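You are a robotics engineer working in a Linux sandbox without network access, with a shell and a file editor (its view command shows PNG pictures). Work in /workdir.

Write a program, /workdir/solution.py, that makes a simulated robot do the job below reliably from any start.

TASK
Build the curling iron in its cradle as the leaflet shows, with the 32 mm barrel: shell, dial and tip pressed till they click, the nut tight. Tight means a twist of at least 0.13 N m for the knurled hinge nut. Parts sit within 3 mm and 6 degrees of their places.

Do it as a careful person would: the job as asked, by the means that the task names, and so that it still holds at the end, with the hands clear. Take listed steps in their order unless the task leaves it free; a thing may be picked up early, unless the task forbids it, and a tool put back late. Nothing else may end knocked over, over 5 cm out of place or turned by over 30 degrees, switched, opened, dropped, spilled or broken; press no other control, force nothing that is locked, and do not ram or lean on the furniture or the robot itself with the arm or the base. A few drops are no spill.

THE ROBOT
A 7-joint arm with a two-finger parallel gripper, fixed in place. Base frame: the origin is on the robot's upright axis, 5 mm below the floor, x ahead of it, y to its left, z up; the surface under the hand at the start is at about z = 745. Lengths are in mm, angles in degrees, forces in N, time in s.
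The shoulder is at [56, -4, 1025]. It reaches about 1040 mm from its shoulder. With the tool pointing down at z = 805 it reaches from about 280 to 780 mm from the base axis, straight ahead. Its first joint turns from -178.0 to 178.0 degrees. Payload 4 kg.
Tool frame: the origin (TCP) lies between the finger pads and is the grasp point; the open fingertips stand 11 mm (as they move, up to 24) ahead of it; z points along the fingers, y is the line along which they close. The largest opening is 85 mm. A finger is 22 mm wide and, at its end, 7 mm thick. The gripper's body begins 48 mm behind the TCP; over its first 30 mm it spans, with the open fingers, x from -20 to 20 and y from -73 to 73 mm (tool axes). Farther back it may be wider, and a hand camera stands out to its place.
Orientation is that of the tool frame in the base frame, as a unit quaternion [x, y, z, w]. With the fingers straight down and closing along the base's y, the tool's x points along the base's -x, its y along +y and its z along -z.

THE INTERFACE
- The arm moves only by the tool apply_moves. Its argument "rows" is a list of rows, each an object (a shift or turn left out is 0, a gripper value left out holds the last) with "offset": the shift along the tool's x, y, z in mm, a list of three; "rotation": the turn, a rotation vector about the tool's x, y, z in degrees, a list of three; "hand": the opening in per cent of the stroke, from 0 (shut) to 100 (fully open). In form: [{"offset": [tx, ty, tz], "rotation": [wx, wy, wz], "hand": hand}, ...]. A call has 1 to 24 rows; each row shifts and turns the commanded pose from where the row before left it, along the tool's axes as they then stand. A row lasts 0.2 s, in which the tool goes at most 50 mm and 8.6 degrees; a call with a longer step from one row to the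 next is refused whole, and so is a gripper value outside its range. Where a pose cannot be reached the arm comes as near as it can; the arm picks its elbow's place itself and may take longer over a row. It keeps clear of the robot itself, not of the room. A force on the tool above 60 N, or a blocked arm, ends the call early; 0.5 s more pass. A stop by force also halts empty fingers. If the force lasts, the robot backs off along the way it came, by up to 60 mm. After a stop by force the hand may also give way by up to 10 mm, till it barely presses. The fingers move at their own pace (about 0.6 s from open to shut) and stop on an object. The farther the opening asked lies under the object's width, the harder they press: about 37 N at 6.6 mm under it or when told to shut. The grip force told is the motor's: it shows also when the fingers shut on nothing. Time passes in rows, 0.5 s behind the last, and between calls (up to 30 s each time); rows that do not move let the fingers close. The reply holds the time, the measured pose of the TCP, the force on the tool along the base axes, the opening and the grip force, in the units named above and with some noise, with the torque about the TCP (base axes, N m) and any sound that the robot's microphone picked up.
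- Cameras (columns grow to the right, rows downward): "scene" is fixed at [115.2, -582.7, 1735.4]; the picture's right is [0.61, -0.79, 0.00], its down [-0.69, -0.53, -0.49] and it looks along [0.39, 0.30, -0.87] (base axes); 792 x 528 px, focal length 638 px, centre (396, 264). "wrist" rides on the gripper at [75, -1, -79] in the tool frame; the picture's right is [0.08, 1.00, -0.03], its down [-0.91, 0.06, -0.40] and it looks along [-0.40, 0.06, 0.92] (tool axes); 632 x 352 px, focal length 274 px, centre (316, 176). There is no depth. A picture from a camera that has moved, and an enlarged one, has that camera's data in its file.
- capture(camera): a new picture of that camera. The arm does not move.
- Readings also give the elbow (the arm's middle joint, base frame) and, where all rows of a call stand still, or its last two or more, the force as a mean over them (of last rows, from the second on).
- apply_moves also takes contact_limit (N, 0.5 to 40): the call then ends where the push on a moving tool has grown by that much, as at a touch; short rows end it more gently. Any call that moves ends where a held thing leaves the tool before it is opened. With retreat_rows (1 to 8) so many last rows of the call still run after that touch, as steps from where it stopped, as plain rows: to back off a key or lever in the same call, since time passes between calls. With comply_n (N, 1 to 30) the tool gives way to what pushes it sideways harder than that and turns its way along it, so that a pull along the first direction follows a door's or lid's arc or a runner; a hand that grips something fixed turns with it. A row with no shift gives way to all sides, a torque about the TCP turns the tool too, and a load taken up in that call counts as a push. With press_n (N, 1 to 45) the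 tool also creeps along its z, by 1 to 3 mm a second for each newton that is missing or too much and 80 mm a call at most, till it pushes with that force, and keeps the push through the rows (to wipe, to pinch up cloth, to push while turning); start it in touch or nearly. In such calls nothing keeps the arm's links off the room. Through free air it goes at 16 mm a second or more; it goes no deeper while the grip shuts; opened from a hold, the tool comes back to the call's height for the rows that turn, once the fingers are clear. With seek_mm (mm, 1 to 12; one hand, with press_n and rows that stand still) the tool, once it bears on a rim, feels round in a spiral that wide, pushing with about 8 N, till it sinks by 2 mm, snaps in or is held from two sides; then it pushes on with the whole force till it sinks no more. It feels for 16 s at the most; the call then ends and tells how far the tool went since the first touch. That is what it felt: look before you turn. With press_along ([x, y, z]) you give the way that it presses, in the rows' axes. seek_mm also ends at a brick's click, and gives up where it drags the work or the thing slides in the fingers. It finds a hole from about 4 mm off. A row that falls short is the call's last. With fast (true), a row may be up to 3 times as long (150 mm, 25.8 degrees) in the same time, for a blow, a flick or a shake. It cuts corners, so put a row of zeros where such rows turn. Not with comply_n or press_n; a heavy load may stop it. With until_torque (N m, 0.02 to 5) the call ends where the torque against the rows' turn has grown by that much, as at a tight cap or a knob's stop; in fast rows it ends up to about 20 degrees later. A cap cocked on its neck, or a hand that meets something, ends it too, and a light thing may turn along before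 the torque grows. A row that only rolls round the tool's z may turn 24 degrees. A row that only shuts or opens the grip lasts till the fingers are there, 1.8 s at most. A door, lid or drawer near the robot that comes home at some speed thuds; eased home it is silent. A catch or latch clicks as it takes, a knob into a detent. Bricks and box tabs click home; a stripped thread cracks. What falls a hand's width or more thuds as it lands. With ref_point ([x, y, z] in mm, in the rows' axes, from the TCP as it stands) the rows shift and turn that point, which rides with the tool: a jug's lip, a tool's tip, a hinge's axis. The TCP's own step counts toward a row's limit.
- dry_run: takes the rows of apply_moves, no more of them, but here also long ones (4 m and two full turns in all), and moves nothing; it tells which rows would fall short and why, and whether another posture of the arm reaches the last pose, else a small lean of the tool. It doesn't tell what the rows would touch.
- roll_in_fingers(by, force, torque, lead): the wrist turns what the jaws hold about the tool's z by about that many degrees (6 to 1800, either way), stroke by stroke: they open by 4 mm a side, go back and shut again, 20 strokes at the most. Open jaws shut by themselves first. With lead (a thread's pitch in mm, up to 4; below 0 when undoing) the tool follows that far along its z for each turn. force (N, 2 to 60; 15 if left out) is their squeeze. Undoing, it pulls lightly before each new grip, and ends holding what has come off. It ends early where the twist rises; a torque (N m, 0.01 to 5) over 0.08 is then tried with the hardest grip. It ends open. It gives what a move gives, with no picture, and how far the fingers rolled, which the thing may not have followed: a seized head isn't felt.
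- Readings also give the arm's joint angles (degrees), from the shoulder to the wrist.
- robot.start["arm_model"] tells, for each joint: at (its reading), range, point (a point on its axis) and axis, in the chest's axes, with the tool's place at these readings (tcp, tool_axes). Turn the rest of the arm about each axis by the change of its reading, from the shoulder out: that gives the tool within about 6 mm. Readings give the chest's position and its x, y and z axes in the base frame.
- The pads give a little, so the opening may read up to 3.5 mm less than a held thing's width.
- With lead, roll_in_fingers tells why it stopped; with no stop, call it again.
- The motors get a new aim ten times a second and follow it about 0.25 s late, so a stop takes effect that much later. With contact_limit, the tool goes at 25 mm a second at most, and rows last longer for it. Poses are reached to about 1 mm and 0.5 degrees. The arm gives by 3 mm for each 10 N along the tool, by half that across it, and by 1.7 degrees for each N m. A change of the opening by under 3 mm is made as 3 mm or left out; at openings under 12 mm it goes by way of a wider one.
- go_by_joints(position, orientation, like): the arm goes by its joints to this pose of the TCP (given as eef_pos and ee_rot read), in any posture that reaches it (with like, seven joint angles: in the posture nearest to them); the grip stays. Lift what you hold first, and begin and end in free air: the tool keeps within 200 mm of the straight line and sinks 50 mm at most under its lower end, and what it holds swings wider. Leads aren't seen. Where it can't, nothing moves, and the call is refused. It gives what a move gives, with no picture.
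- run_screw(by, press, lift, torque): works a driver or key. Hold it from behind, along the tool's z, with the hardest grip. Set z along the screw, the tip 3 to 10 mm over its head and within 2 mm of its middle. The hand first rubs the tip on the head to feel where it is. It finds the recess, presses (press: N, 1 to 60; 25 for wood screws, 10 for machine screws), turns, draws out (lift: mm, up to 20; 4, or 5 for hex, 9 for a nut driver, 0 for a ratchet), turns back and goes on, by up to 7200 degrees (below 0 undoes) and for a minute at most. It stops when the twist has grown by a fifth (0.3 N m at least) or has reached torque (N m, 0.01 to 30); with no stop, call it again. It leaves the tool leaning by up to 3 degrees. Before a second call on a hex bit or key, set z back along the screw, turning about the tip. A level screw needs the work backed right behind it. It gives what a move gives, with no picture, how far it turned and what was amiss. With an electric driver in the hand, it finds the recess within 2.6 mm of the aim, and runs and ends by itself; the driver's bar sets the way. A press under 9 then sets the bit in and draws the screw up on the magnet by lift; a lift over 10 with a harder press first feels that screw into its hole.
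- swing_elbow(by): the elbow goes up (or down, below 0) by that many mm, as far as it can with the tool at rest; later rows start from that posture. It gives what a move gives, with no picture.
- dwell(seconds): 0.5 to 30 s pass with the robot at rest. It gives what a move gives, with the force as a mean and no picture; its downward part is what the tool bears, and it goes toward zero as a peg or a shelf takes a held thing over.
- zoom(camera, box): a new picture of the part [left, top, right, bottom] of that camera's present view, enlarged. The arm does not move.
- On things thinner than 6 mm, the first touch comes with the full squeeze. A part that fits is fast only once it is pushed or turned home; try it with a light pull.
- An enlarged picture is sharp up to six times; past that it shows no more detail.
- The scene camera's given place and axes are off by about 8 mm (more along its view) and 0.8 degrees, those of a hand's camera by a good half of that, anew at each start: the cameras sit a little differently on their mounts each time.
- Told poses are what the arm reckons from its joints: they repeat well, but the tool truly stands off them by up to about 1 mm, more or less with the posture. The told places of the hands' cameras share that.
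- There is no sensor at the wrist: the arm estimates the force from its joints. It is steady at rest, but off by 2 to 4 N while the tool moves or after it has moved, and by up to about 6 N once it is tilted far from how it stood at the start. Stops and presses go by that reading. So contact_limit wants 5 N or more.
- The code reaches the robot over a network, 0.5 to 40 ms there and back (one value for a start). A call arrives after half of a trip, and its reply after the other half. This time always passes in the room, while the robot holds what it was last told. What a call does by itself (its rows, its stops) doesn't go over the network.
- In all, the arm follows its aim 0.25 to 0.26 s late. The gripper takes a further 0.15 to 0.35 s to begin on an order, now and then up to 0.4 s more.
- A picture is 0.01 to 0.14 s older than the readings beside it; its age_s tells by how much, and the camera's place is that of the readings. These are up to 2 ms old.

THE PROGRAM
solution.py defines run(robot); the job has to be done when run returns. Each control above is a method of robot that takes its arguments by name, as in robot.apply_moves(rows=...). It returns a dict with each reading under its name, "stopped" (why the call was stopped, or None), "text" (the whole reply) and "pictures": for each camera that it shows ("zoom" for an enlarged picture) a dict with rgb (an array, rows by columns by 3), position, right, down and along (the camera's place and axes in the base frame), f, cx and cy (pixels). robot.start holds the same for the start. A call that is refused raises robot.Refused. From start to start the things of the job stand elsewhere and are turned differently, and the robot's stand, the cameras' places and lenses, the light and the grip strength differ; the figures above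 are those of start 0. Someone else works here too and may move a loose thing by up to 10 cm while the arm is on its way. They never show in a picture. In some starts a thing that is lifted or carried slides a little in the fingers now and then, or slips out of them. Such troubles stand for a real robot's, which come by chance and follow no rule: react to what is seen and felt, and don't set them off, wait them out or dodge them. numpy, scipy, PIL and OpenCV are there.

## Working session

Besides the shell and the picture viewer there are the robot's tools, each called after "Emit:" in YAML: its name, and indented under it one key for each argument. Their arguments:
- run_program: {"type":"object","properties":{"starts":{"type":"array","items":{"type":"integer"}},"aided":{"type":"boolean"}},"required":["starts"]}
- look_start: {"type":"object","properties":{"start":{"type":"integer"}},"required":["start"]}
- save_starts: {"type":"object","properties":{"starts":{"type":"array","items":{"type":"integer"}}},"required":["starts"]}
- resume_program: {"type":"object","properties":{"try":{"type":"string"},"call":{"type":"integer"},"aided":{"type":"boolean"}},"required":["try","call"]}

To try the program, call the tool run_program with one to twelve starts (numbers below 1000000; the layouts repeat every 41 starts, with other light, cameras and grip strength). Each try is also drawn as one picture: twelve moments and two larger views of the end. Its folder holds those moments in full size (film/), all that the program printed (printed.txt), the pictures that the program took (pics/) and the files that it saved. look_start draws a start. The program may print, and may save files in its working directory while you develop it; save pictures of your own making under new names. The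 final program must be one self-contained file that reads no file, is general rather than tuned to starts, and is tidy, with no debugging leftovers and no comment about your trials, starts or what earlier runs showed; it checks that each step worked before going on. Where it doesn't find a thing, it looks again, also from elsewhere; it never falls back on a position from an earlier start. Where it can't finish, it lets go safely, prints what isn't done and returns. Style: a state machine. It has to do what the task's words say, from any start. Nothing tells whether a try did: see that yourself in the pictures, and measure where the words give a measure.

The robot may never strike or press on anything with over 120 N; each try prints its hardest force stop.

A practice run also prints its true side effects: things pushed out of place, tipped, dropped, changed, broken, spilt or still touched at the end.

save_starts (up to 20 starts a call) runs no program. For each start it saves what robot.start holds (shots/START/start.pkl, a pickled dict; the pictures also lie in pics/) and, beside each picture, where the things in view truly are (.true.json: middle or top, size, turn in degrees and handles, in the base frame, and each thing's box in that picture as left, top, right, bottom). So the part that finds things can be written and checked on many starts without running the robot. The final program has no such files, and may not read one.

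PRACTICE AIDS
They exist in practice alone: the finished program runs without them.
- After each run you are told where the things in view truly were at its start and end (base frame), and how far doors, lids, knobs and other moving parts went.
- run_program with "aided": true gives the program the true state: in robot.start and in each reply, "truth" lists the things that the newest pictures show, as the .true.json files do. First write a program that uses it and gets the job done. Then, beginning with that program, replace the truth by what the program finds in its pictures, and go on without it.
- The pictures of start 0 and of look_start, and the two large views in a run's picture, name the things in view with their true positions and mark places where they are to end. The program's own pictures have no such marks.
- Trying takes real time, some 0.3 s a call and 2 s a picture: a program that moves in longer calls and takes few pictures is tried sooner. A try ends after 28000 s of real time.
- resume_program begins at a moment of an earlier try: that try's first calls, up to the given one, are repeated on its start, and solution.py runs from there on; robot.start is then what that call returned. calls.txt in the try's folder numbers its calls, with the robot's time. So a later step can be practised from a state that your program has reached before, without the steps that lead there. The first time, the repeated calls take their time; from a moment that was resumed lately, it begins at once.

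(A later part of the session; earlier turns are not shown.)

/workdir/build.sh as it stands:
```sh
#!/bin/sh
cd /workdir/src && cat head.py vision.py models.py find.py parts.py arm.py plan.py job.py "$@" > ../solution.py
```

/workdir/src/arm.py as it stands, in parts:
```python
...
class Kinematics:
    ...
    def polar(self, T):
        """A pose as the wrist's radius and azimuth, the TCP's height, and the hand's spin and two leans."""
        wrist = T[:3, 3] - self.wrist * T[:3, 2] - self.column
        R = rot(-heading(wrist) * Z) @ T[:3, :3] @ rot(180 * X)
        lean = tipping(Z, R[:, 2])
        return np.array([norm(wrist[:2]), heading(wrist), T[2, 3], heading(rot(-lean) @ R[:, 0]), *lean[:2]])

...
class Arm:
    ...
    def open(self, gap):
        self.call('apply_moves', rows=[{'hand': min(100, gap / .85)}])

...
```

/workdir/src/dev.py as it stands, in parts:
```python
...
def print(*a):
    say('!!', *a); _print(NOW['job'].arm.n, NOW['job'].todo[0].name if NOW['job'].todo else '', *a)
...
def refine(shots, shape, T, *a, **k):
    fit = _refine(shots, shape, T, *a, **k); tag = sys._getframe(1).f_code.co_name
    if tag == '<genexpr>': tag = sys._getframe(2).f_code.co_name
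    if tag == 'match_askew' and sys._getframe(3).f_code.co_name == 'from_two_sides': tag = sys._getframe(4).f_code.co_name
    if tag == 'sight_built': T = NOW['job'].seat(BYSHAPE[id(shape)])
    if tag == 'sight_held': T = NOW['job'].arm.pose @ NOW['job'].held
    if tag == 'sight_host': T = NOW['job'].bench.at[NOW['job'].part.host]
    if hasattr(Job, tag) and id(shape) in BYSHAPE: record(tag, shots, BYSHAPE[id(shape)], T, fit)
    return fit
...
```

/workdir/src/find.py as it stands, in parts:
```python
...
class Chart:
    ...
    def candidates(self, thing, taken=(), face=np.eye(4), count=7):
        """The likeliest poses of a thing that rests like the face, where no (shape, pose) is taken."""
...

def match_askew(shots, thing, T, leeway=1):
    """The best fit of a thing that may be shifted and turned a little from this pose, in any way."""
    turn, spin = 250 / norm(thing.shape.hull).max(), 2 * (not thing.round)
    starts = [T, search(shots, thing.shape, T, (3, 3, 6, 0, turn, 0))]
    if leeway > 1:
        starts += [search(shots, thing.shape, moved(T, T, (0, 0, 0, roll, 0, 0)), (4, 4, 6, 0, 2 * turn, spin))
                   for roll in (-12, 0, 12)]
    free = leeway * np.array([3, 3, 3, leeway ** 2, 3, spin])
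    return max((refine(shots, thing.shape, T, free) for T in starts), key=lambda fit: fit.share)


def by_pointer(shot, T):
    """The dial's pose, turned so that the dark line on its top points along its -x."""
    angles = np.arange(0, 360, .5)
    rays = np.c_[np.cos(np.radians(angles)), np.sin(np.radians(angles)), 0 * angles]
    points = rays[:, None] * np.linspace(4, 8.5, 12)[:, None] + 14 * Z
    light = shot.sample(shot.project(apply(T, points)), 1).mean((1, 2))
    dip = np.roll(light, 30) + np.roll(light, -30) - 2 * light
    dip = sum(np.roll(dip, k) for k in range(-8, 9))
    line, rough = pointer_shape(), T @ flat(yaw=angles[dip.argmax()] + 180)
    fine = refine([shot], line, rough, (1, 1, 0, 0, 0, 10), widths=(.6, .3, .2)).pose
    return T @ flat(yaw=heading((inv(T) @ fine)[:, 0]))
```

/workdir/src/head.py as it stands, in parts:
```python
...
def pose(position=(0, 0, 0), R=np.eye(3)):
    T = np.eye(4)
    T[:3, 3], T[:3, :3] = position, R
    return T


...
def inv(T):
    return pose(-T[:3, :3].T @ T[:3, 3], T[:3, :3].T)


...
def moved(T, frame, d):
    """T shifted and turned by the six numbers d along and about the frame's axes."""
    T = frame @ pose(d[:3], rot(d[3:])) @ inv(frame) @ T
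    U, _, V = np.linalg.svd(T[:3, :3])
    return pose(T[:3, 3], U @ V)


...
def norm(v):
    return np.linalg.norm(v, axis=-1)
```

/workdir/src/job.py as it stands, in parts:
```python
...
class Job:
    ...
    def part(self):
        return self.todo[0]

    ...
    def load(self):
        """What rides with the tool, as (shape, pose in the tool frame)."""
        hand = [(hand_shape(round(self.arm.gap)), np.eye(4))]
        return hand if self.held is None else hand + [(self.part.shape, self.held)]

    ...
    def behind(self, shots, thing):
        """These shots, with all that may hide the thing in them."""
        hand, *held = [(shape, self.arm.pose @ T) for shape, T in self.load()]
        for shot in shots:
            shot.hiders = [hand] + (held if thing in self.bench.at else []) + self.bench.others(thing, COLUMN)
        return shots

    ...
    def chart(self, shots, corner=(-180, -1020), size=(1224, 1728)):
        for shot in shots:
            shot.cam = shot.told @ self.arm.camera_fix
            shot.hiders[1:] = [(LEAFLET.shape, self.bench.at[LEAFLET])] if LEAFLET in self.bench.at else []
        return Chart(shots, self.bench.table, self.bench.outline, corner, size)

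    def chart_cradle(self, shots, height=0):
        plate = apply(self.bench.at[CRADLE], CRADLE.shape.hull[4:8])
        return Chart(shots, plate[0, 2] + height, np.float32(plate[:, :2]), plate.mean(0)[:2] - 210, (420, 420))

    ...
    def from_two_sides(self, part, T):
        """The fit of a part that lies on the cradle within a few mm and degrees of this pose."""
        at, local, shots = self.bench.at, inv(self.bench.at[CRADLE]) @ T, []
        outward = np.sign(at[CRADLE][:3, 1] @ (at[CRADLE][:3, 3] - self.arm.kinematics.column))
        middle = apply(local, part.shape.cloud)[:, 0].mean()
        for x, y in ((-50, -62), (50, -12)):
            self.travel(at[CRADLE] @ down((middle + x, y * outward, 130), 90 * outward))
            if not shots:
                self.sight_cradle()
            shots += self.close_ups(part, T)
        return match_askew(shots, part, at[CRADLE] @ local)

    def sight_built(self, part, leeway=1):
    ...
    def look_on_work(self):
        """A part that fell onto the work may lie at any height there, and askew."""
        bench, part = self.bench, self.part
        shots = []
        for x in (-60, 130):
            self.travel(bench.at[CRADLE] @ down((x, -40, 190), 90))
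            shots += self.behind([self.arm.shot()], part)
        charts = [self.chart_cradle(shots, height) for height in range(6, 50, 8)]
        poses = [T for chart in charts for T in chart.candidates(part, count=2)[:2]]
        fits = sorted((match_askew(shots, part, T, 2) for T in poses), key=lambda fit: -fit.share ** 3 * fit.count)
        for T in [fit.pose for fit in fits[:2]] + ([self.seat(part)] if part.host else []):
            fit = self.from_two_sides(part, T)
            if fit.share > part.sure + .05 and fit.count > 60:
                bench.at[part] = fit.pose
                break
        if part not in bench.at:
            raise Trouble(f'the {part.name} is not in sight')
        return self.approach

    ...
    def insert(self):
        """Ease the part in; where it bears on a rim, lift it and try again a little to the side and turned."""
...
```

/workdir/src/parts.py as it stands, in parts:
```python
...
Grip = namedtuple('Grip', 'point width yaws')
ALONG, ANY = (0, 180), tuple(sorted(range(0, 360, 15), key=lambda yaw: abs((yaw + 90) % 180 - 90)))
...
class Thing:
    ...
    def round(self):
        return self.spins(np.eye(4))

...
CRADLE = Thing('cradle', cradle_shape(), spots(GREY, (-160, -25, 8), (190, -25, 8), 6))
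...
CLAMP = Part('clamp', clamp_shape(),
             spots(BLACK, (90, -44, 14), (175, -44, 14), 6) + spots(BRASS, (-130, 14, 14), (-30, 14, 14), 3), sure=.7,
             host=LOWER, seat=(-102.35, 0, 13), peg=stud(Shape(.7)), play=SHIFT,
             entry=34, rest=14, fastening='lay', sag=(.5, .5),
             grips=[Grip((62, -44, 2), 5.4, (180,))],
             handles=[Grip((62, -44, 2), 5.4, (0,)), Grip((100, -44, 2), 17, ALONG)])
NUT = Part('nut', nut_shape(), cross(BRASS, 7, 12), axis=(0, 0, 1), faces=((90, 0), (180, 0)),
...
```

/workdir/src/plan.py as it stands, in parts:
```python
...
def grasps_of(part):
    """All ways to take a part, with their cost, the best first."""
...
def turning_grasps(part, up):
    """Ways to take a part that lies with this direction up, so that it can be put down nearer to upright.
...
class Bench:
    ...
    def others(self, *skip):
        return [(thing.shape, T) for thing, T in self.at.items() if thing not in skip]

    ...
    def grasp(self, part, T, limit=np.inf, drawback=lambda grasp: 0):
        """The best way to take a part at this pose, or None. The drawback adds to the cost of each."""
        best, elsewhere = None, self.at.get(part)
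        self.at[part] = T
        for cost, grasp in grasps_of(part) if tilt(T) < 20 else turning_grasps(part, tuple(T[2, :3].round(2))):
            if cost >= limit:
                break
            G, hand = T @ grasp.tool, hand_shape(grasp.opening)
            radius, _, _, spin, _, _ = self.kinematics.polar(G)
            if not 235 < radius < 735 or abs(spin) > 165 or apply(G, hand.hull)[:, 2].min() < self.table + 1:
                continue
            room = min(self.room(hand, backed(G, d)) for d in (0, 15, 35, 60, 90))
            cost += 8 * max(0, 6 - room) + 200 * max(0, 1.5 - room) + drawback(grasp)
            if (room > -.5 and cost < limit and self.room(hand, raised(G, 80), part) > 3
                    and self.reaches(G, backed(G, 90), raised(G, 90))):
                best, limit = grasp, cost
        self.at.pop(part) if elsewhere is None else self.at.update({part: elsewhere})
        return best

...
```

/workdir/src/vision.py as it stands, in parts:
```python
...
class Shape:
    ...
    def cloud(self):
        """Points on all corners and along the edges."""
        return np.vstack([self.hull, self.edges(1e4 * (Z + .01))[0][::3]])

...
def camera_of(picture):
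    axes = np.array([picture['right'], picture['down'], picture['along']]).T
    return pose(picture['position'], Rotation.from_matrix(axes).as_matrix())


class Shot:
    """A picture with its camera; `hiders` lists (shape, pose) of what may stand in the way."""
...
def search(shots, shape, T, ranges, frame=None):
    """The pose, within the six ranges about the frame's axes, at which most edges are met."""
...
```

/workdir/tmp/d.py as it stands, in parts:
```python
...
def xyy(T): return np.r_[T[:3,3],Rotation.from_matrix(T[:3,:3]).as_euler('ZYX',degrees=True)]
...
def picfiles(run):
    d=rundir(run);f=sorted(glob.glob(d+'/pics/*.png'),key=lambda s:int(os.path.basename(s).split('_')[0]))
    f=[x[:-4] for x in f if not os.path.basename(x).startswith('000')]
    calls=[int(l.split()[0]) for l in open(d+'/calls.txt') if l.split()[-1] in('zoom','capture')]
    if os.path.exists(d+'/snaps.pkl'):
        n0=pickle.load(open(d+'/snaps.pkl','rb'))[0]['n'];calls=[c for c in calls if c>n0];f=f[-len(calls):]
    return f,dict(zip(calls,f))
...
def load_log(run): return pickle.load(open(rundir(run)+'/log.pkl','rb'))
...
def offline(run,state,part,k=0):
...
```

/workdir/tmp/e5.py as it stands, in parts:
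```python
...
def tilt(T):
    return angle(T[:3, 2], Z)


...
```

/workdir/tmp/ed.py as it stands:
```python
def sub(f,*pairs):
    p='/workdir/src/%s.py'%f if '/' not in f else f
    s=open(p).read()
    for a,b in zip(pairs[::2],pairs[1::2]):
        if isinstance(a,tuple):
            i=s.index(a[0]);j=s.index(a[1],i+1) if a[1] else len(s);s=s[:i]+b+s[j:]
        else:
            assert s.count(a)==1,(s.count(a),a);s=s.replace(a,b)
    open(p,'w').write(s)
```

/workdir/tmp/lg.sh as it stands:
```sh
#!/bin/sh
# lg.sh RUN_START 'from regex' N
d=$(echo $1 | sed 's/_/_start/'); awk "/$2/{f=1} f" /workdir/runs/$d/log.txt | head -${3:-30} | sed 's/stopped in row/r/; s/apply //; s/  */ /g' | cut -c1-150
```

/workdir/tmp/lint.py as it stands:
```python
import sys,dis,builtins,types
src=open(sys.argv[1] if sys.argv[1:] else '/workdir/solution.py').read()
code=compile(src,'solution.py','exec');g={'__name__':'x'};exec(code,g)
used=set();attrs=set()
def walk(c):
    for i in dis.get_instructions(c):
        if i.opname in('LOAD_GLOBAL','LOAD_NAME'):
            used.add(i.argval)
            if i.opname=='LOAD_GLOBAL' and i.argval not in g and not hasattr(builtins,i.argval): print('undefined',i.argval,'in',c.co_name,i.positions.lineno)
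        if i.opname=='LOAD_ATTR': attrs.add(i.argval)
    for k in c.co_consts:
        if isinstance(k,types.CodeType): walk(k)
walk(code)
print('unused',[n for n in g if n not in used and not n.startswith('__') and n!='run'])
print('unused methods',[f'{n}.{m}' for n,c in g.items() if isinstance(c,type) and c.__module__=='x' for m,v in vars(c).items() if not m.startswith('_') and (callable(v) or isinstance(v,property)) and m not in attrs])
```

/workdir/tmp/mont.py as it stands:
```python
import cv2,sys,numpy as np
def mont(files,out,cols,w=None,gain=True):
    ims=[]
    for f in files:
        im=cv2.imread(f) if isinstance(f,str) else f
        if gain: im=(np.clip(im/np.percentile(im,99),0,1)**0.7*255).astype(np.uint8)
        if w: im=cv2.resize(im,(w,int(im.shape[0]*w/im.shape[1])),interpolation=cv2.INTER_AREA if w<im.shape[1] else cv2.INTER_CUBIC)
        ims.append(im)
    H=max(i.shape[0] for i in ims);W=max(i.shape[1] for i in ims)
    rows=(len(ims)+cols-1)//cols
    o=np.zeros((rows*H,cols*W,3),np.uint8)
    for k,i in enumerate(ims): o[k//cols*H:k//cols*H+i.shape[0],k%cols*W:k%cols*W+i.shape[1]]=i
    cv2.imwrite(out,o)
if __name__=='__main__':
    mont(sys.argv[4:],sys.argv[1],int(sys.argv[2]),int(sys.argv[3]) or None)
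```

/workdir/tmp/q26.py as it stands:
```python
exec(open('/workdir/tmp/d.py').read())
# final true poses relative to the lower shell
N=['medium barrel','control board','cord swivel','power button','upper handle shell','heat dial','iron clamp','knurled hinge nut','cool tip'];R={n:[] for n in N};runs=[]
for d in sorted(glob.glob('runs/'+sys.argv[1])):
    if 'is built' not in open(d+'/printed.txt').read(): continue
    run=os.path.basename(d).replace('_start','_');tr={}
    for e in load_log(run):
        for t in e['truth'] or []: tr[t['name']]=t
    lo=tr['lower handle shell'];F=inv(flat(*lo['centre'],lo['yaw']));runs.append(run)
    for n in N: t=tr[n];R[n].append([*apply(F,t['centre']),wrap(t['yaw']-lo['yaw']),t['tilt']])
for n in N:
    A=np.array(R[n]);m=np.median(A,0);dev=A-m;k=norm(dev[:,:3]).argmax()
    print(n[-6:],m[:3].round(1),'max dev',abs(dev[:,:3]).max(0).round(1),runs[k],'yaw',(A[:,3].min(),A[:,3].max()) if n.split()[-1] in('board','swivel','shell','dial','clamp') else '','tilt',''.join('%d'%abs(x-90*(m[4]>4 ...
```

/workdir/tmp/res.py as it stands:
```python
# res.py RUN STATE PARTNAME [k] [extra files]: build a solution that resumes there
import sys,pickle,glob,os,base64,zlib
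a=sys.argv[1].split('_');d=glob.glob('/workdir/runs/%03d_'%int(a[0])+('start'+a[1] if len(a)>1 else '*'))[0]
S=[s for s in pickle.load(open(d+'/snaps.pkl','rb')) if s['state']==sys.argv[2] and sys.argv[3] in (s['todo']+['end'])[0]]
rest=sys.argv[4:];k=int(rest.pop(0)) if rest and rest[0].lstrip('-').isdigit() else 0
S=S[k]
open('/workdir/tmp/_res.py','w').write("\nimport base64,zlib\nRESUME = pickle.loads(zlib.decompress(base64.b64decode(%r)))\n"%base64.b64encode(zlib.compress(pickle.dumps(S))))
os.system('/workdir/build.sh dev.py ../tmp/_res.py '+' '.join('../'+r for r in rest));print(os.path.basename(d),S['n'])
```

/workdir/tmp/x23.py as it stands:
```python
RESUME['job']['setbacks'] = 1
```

```bash
cd /workdir && tmp/lg.sh 060_226 'RECOVER' 200 | grep -v 'locate\|sight_cradle\|cpu' | cut -c1-80 | head -24; grep locate runs/060_start226/log.txt | awk '{printf "%s ", $5}'; python3 - <<'E'
exec(open('/workdir/tmp/d.py').read())
L=load_log('060_226');print([(t['tilt'],t['yaw']) for t in L[-1]['truth'] if 'clamp' in t['name']])
i=[i for i,e in enumerate(L) if e['tag']=='look_on_work'][0];e=L[i];k=e['shots'][0]['k'];f,_=picfiles('060_226')
cv2.imwrite('tmp/a.png',np.hstack([cv2.imread(f[j-1]+'.png') for j in (k-3,k-2)]))
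E
```

```text
 #13 look_on_work clamp 6 0.58 [ 0.7 0.39 -0.76 0.28 -1.1 -0.11]
 #14 look_on_work clamp 6 0.56 [ 0.43 0.88 0.94 0.08 0.02 -0.15]
 #16 look_on_work clamp 6 0.58 [ 0.32 1.83 4.31 3.46 0.99 -0.76]
 #17 look_on_work clamp 6 0.60 [ 0.52 0.22 -1.01 -0.12 -0.3 -0.21]
 #19 look_on_work clamp 6 0.37 [-0.14 0.66 0.08 1.55 -0.34 0.37]
 #20 look_on_work clamp 6 0.40 [ 0.18 -0.61 -0.1 -0.69 0.15 -0.08]
 #21 sight clamp 3 0.60 [ 6.16 8.19 0. 0. -0. -1.71]
!! approach: the clamp is no longer where it was
 #35 look_on_work clamp 6 0.58 [ 0.43 0.55 0.68 2.71 -0.01 -0.72]
 #36 look_on_work clamp 6 0.59 [ 0.44 2.15 4.57 2.88 0.94 -0.69]
 #38 look_on_work clamp 6 0.58 [ 0.45 0.31 -1.11 2.02 -0.44 -0.57]
 #39 look_on_work clamp 6 0.57 [ 0.09 0.71 1.4 1.62 0.34 -0.41]
 #41 look_on_work clamp 6 0.38 [ 0.47 0.32 -0.94 1.76 -0.7 0.31]
 #42 look_on_work clamp 6 0.40 [ 0. -0.8 -1.51 -0.81 0.47 -0.26]
 #43 sight clamp 3 0.28 [ 0.88 -4.26 0. -0. -0. -1.84]
!! approach: the clamp is no longer where it was
 #57 look_on_work clamp 6 0.61 [-0. 1.96 4.54 3.67 0.91 -0.78]
 #58 look_on_work clamp 6 0.57 [ 0.5 0.04 -0.64 -0.42 0.15 -0.23]
 #60 look_on_work clamp 6 0.59 [ 0.77 0.89 1.56 3.18 0.52 -0.84]
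 #61 look_on_work clamp 6 0.57 [ 0.61 0.7 0.65 -0.64 0.51 -0.32]
 #63 look_on_work clamp 6 0.40 [ 0.46 -0.44 -4.25 0.12 -1.35 0.29]
 #64 look_on_work clamp 6 0.41 [ 0.14 -0.61 -0.56 -0.99 0.65 -0.11]
!! approach: the clamp cannot be reached
!! Not done: clamp, nut, tip.
0.08 0.23 0.25 0.53 0.31 0.47 0.36 0.39 0.31 0.47 0.48 0.50 0.27 0.11 0.24 0.54 0.44 0.48 0.43 0.40 0.37 0.51 0.41 0.34 0.12 0.15 0.21 0.42 0.52 0.54 0.40 0.40 0.39 0.49 0.53 0.36 [(39, -134.0)]
```

View /workdir/tmp/a.png

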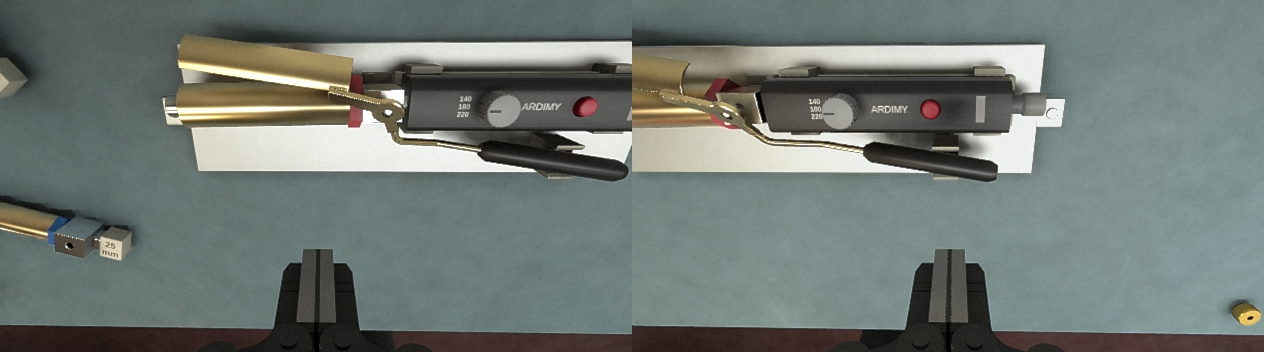

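```bash
cd /workdir && sed -n '/def clamp_shape/,/^def /p' src/models.py; cat > tmp/q47.py <<'E'
exec(open('/workdir/tmp/d.py').read())
run='060_226';L=load_log(run);j=offline(run,'look_on_work','clamp');j.arm.reply['finger_gap']=0
e=[e for e in L if e['tag']=='look_on_work'][0];k=e['shots'][0]['k'];f,_=picfiles(run)
def shot(b):
    p=json.load(open(b+'.json'));p['rgb']=cv2.imread(b+'.png')[...,::-1];j.arm.pose=camera_of(p)@inv(j.arm.mount)
    return j.behind([Shot(p,j.arm.camera_fix)],CLAMP)[0]
shots=[shot(f[i-1]) for i in (k-3,k-2)];part=CLAMP;C=j.bench.at[CRADLE]
t=time.time()
poses=[T for h in range(6,50,8) for T in j.chart_cradle(shots,h).candidates(part,count=2)[:2]];print(time.time()-t)
def perched(shots,thing,T):
    middle=T@pose(thing.shape.cloud.mean(0));turn=350/norm(thing.shape.hull).max()
    for reach in (1,.5):
        T=search(shots,thing.shape,T,reach*np.array([3,8,8,0,2*turn,turn]),middle)
        fit=refine(shots,thing.shape,T,(5,5,5,9,5,5),middle,widths=(2,1.2,.6));T=fit.pose
    return fit
F=[perched(shots,part,moved(T,T@pose(part.shape.cloud.mean(0)),(0,0,0,r,0,0))) for T in poses[::2] for r in range(-45,46,15)];print(time.time()-t)
for x in sorted(F,key=lambda fit:-fit.share**3*fit.count)[:6]: print('%.2f'%x.share,x.count,xyy(inv(C)@x.pose))
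E
python3 tmp/q47.py
```

```text
def clamp_shape():
    s = Shape().lathe((0, 0, 0), Z, [(20.8, 10), (25, 10)]).ring((0, 0, 25), Z, 3.45)
    s.lathe((0, -44, 8.5), X, [(78.2, 3.9), (85.5, 8.5), (177.4, 8.5), (183.6, 5.8)])
    wire = [(7, -16.5, 22.9), (13.6, -30.2, 22.7), (47, -44, 8.5), (78.2, -44, 8.5)]
    for a, b in zip(wire, wire[1:]):
        s.rod(a, b, 2.7)
    s.prism([(-8, -1.4), (-39, 5.4), (-39, 11.6), (-8, 8)], 20.8, 25)
    s.box(9, 20.5, -3.6, 3.6, 20.8, 25, at=flat(yaw=-66.6))
    arc = np.radians(np.linspace(-10.5, 63.6, 5))
    outer, inner = (np.c_[r * np.cos(arc), 3.5 + r * np.sin(arc)] for r in (18.8, 17.3))
    for i in range(4):
        s.prism([outer[i], outer[i + 1], inner[i + 1], inner[i]], -137.3, -23.8, 0, edges=False)
    for x in (-137.3, -23.8):
        s.line(*[(x, *p) for p in outer])
    for p in (outer[0], outer[-1], inner[0], inner[-1]):
        s.line((-137.3, *p), (-23.8, *p))
    return s


def nut_shape():
5.0276360511779785
17.26144576072693
0.91 906 [-13.61  14.13  46.63  -7.64  -5.57  38.85]
0.91 906 [-13.62  14.13  46.62  -7.64  -5.58  38.86]
0.91 906 [-13.62  14.13  46.65  -7.64  -5.57  38.85]
0.71 894 [-13.75  16.61  46.26  -7.78  -4.78  33.61]
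0.68 868 [-14.03  14.18  31.24  -6.43  -8.43  28.03]
0.65 947 [-9.68 20.44 27.33 -8.33 -3.36  5.53]
```

```bash
cd /workdir && cat > tmp/e23.py <<'E'
import sys;sys.path.insert(0,'tmp')
from ed import sub
sub('find',('def match_askew(','def by_pointer'),'''def match_perched(shots, thing, T):
    """Fits of a thing that lies about this pose on uneven ground, so that it may lean far."""
    middle, turn, fits = pose(thing.shape.cloud.mean(0)), min(15, 350 / norm(thing.shape.hull).max()), []
    spin = not thing.round
    for roll in range(-45, 46, 15):
        K = moved(T, T @ middle, (0, 0, 0, roll, 0, 0))
        for reach in (1, .5):
            K = search(shots, thing.shape, K, reach * np.array([3, 8, 8, 0, 2 * turn, spin * turn]), K @ middle)
            fit = refine(shots, thing.shape, K, (5, 5, 5, 9, 5, 5 * spin), K @ middle, widths=(2, 1.2, .6))
            K = fit.pose
        fits.append(fit)
    return fits


''')
sub('job',"        return match_askew(shots, part, at[CRADLE] @ local)\n",'''        T, turn = at[CRADLE] @ local, 250 / norm(part.shape.hull).max()
        starts = [T, search(shots, part.shape, T, (3, 3, 6, 0, turn, 0))]
        return max((refine(shots, part.shape, T, (3, 3, 3, 1, 3, 2 * (not part.round))) for T in starts),
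                   key=lambda fit: fit.share)
''',
('        poses = [T for chart in charts','        for T in [fit.pose for fit in fits[:2]]'),'''        poses = [T for chart in charts for T in chart.candidates(part, bench.others(part), count=3)[:1]]
        fits = [fit for T in poses for fit in match_perched(shots, part, T)]
        fits.sort(key=lambda fit: -fit.share ** 3 * fit.count)
''')
sub('parts',"handles=[Grip((62, -44, 2), 5.4, (0,)), Grip((100, -44, 2), 17, ALONG)])","handles=[Grip((62, -44, 2), 5.4, (0,)), Grip((100, -44, 2), 17, ALONG)],\n             waist=((100, -44, 8.5), 17), swings=[(20, 42)])")
sub('plan',"        for cost, grasp in grasps_of(part) if tilt(T) < 20 else turning_grasps(part, tuple(T[2, :3].round(2))):\n",'''        options = grasps_of(part) if tilt(T) < 50 else []
        if tilt(T) > 20:
            options = sorted(options + turning_grasps(part, tuple(T[2, :3].round(2))), key=lambda option: option[0])
        for cost, grasp in options:
''')
sub('dev',"    if tag == 'match_askew' and sys._getframe(3).f_code.co_name == 'from_two_sides': tag = sys._getframe(4).f_code.co_name\n","    if tag == 'from_two_sides': tag = sys._getframe(3).f_code.co_name\n")
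E
python3 tmp/e23.py; sed -i '/^t=time.time/,$d' tmp/q47.py; cat >> tmp/q47.py <<'E'
b=j.bench;b.at.pop(CLAMP,None);t=time.time()
poses=[T for h in range(6,50,8) for T in j.chart_cradle(shots,h).candidates(part,b.others(part),count=3)[:1]]
F=sorted([f for T in poses for f in match_perched(shots,part,T)],key=lambda fit:-fit.share**3*fit.count);print(time.time()-t)
for x in F[:4]: print('%.2f'%x.share,x.count,xyy(inv(C)@x.pose))
T=F[0].pose;g=b.grasp(part,T,drawback=j.drawback);print(g and (j.arm.kinematics.polar(T@g.tool),g[1:]))
E
python3 tmp/q47.py;python3 tmp/res.py 059_226 recover clamp -1 tmp/x23.py
```

```text
20.30664873123169
0.91 906 [-13.61  14.13  46.63  -7.65  -5.57  38.86]
0.91 906 [-13.57  14.12  46.63  -7.65  -5.56  38.85]
0.91 906 [-13.59  14.12  46.61  -7.65  -5.57  38.85]
0.73 900 [-12.37  16.57  47.6   -8.04  -4.03  34.19]
(array([300.37, -57.75, 794.12, 109.37,  15.1 , -35.67]), (17, 25, False, array([0., 0., 1.])))
059_start226 621
```

Emit:
resume_program:
  try: "059_start226"
  call: 621
  aided: true

```text
start 226: the program ran to its end; ended at 1277 s after 360 calls; force stops 0; side effects: none; picture: runs/061_start226/film.png
truly, at the start (base frame, mm): lower handle shell middle [301.0, -772.0, 768.0], turned -147.0 degrees; medium barrel middle [649.0, -16.0, 760.0], turned 43.0 degrees; control board middle [399.0, -532.0, 761.0], turned 55.0 degrees; cord swivel middle [240.0, -503.0, 752.0], turned 177.0 degrees; power button middle [402.0, -202.0, 753.0], turned -142.0 degrees; iron clamp middle [273.0, -223.0, 757.0], turned -111.0 degrees; upper handle shell middle [107.0, -655.0, 752.0], turned -152.0 degrees; heat dial middle [543.0, 61.0, 750.0], turned 48.0 degrees; knurled hinge nut middle [23.0, -552.0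, 750.0], turned 138.0 degrees; cool tip middle [563.0, 145.0, 759.0], turned 137.0 degrees
truly, at the end (base frame, mm): lower handle shell middle [426.0, -387.0, 785.0], turned -126.0 degrees; medium barrel middle [511.0, -271.0, 778.0], turned 144.0 degrees; cord swivel middle [368.0, -467.0, 777.0], turned -126.0 degrees; iron clamp middle [452.0, -323.0, 787.0], turned -127.0 degrees; upper handle shell middle [418.0, -398.0, 786.0], turned -126.0 degrees; heat dial middle [436.0, -375.0, 802.0], turned -126.0 degrees; knurled hinge nut middle [478.0, -316.0, 806.0], turned -166.0 degrees; cool tip middle [570.0, -190.0, 778.0], turned -174.0 degrees
981  The curling iron is built.
cpu 38
```

```bash
cd /workdir && ./build.sh dev.py && python3 tmp/lint.py; wc -l src/*.py solution.py; python3 tmp/q26.py 'runs/059*' | tail -30
```

```text
unused ['os']
unused methods ['Job.twist', 'Job.press', 'Job.lay', 'Job.screw']
   197 src/arm.py
    93 src/dev.py
   162 src/find.py
    96 src/head.py
   626 src/job.py
   144 src/models.py
   152 src/parts.py
   193 src/plan.py
   324 src/vision.py
  1987 solution.py
  3974 total
numpy/_core/fromnumeric.py:3860: RuntimeWarning: Mean of empty slice.
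  return _methods._mean(a, axis=axis, dtype=dtype,
numpy/_core/_methods.py:144: RuntimeWarning: invalid value encountered in scalar divide
  ret = ret.dtype.type(ret / rcount)
Traceback (most recent call last):
  File "/workdir/tmp/q26.py", line 12, in <module>
    A=np.array(R[n]);m=np.median(A,0);dev=A-m;k=norm(dev[:,:3]).argmax()
                                                     ~~~^^^^^^
IndexError: too many indices for array: array is 1-dimensional, but 2 were indexed
```

```bash
cd /workdir && cat tmp/q26.py; ls runs | tail -20; cat build.sh
```

```text
exec(open('/workdir/tmp/d.py').read())
# final true poses relative to the lower shell
N=['medium barrel','control board','cord swivel','power button','upper handle shell','heat dial','iron clamp','knurled hinge nut','cool tip'];R={n:[] for n in N};runs=[]
for d in sorted(glob.glob('runs/'+sys.argv[1])):
    if 'is built' not in open(d+'/printed.txt').read(): continue
    run=os.path.basename(d).replace('_start','_');tr={}
    for e in load_log(run):
        for t in e['truth'] or []: tr[t['name']]=t
    lo=tr['lower handle shell'];F=inv(flat(*lo['centre'],lo['yaw']));runs.append(run)
    for n in N: t=tr[n];R[n].append([*apply(F,t['centre']),wrap(t['yaw']-lo['yaw']),t['tilt']])
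for n in N:
    A=np.array(R[n]);m=np.median(A,0);dev=A-m;k=norm(dev[:,:3]).argmax()
    print(n[-6:],m[:3].round(1),'max dev',abs(dev[:,:3]).max(0).round(1),runs[k],'yaw',(A[:,3].min(),A[:,3].max()) if n.split()[-1] in('board','swivel','shell','dial','clamp') else '','tilt',''.join('%d'%abs(x-90*(m[4]>45)) for x in A[:,4]))
057_start215
057_start216
057_start217
057_start218
057_start219
058_start215
059_start220
059_start221
059_start222
059_start223
059_start224
059_start225
059_start226
059_start227
059_start228
059_start229
059_start230
059_start231
060_start226
061_start226
#!/bin/sh
cd /workdir/src && cat head.py vision.py models.py find.py parts.py arm.py plan.py job.py "$@" > ../solution.py
```

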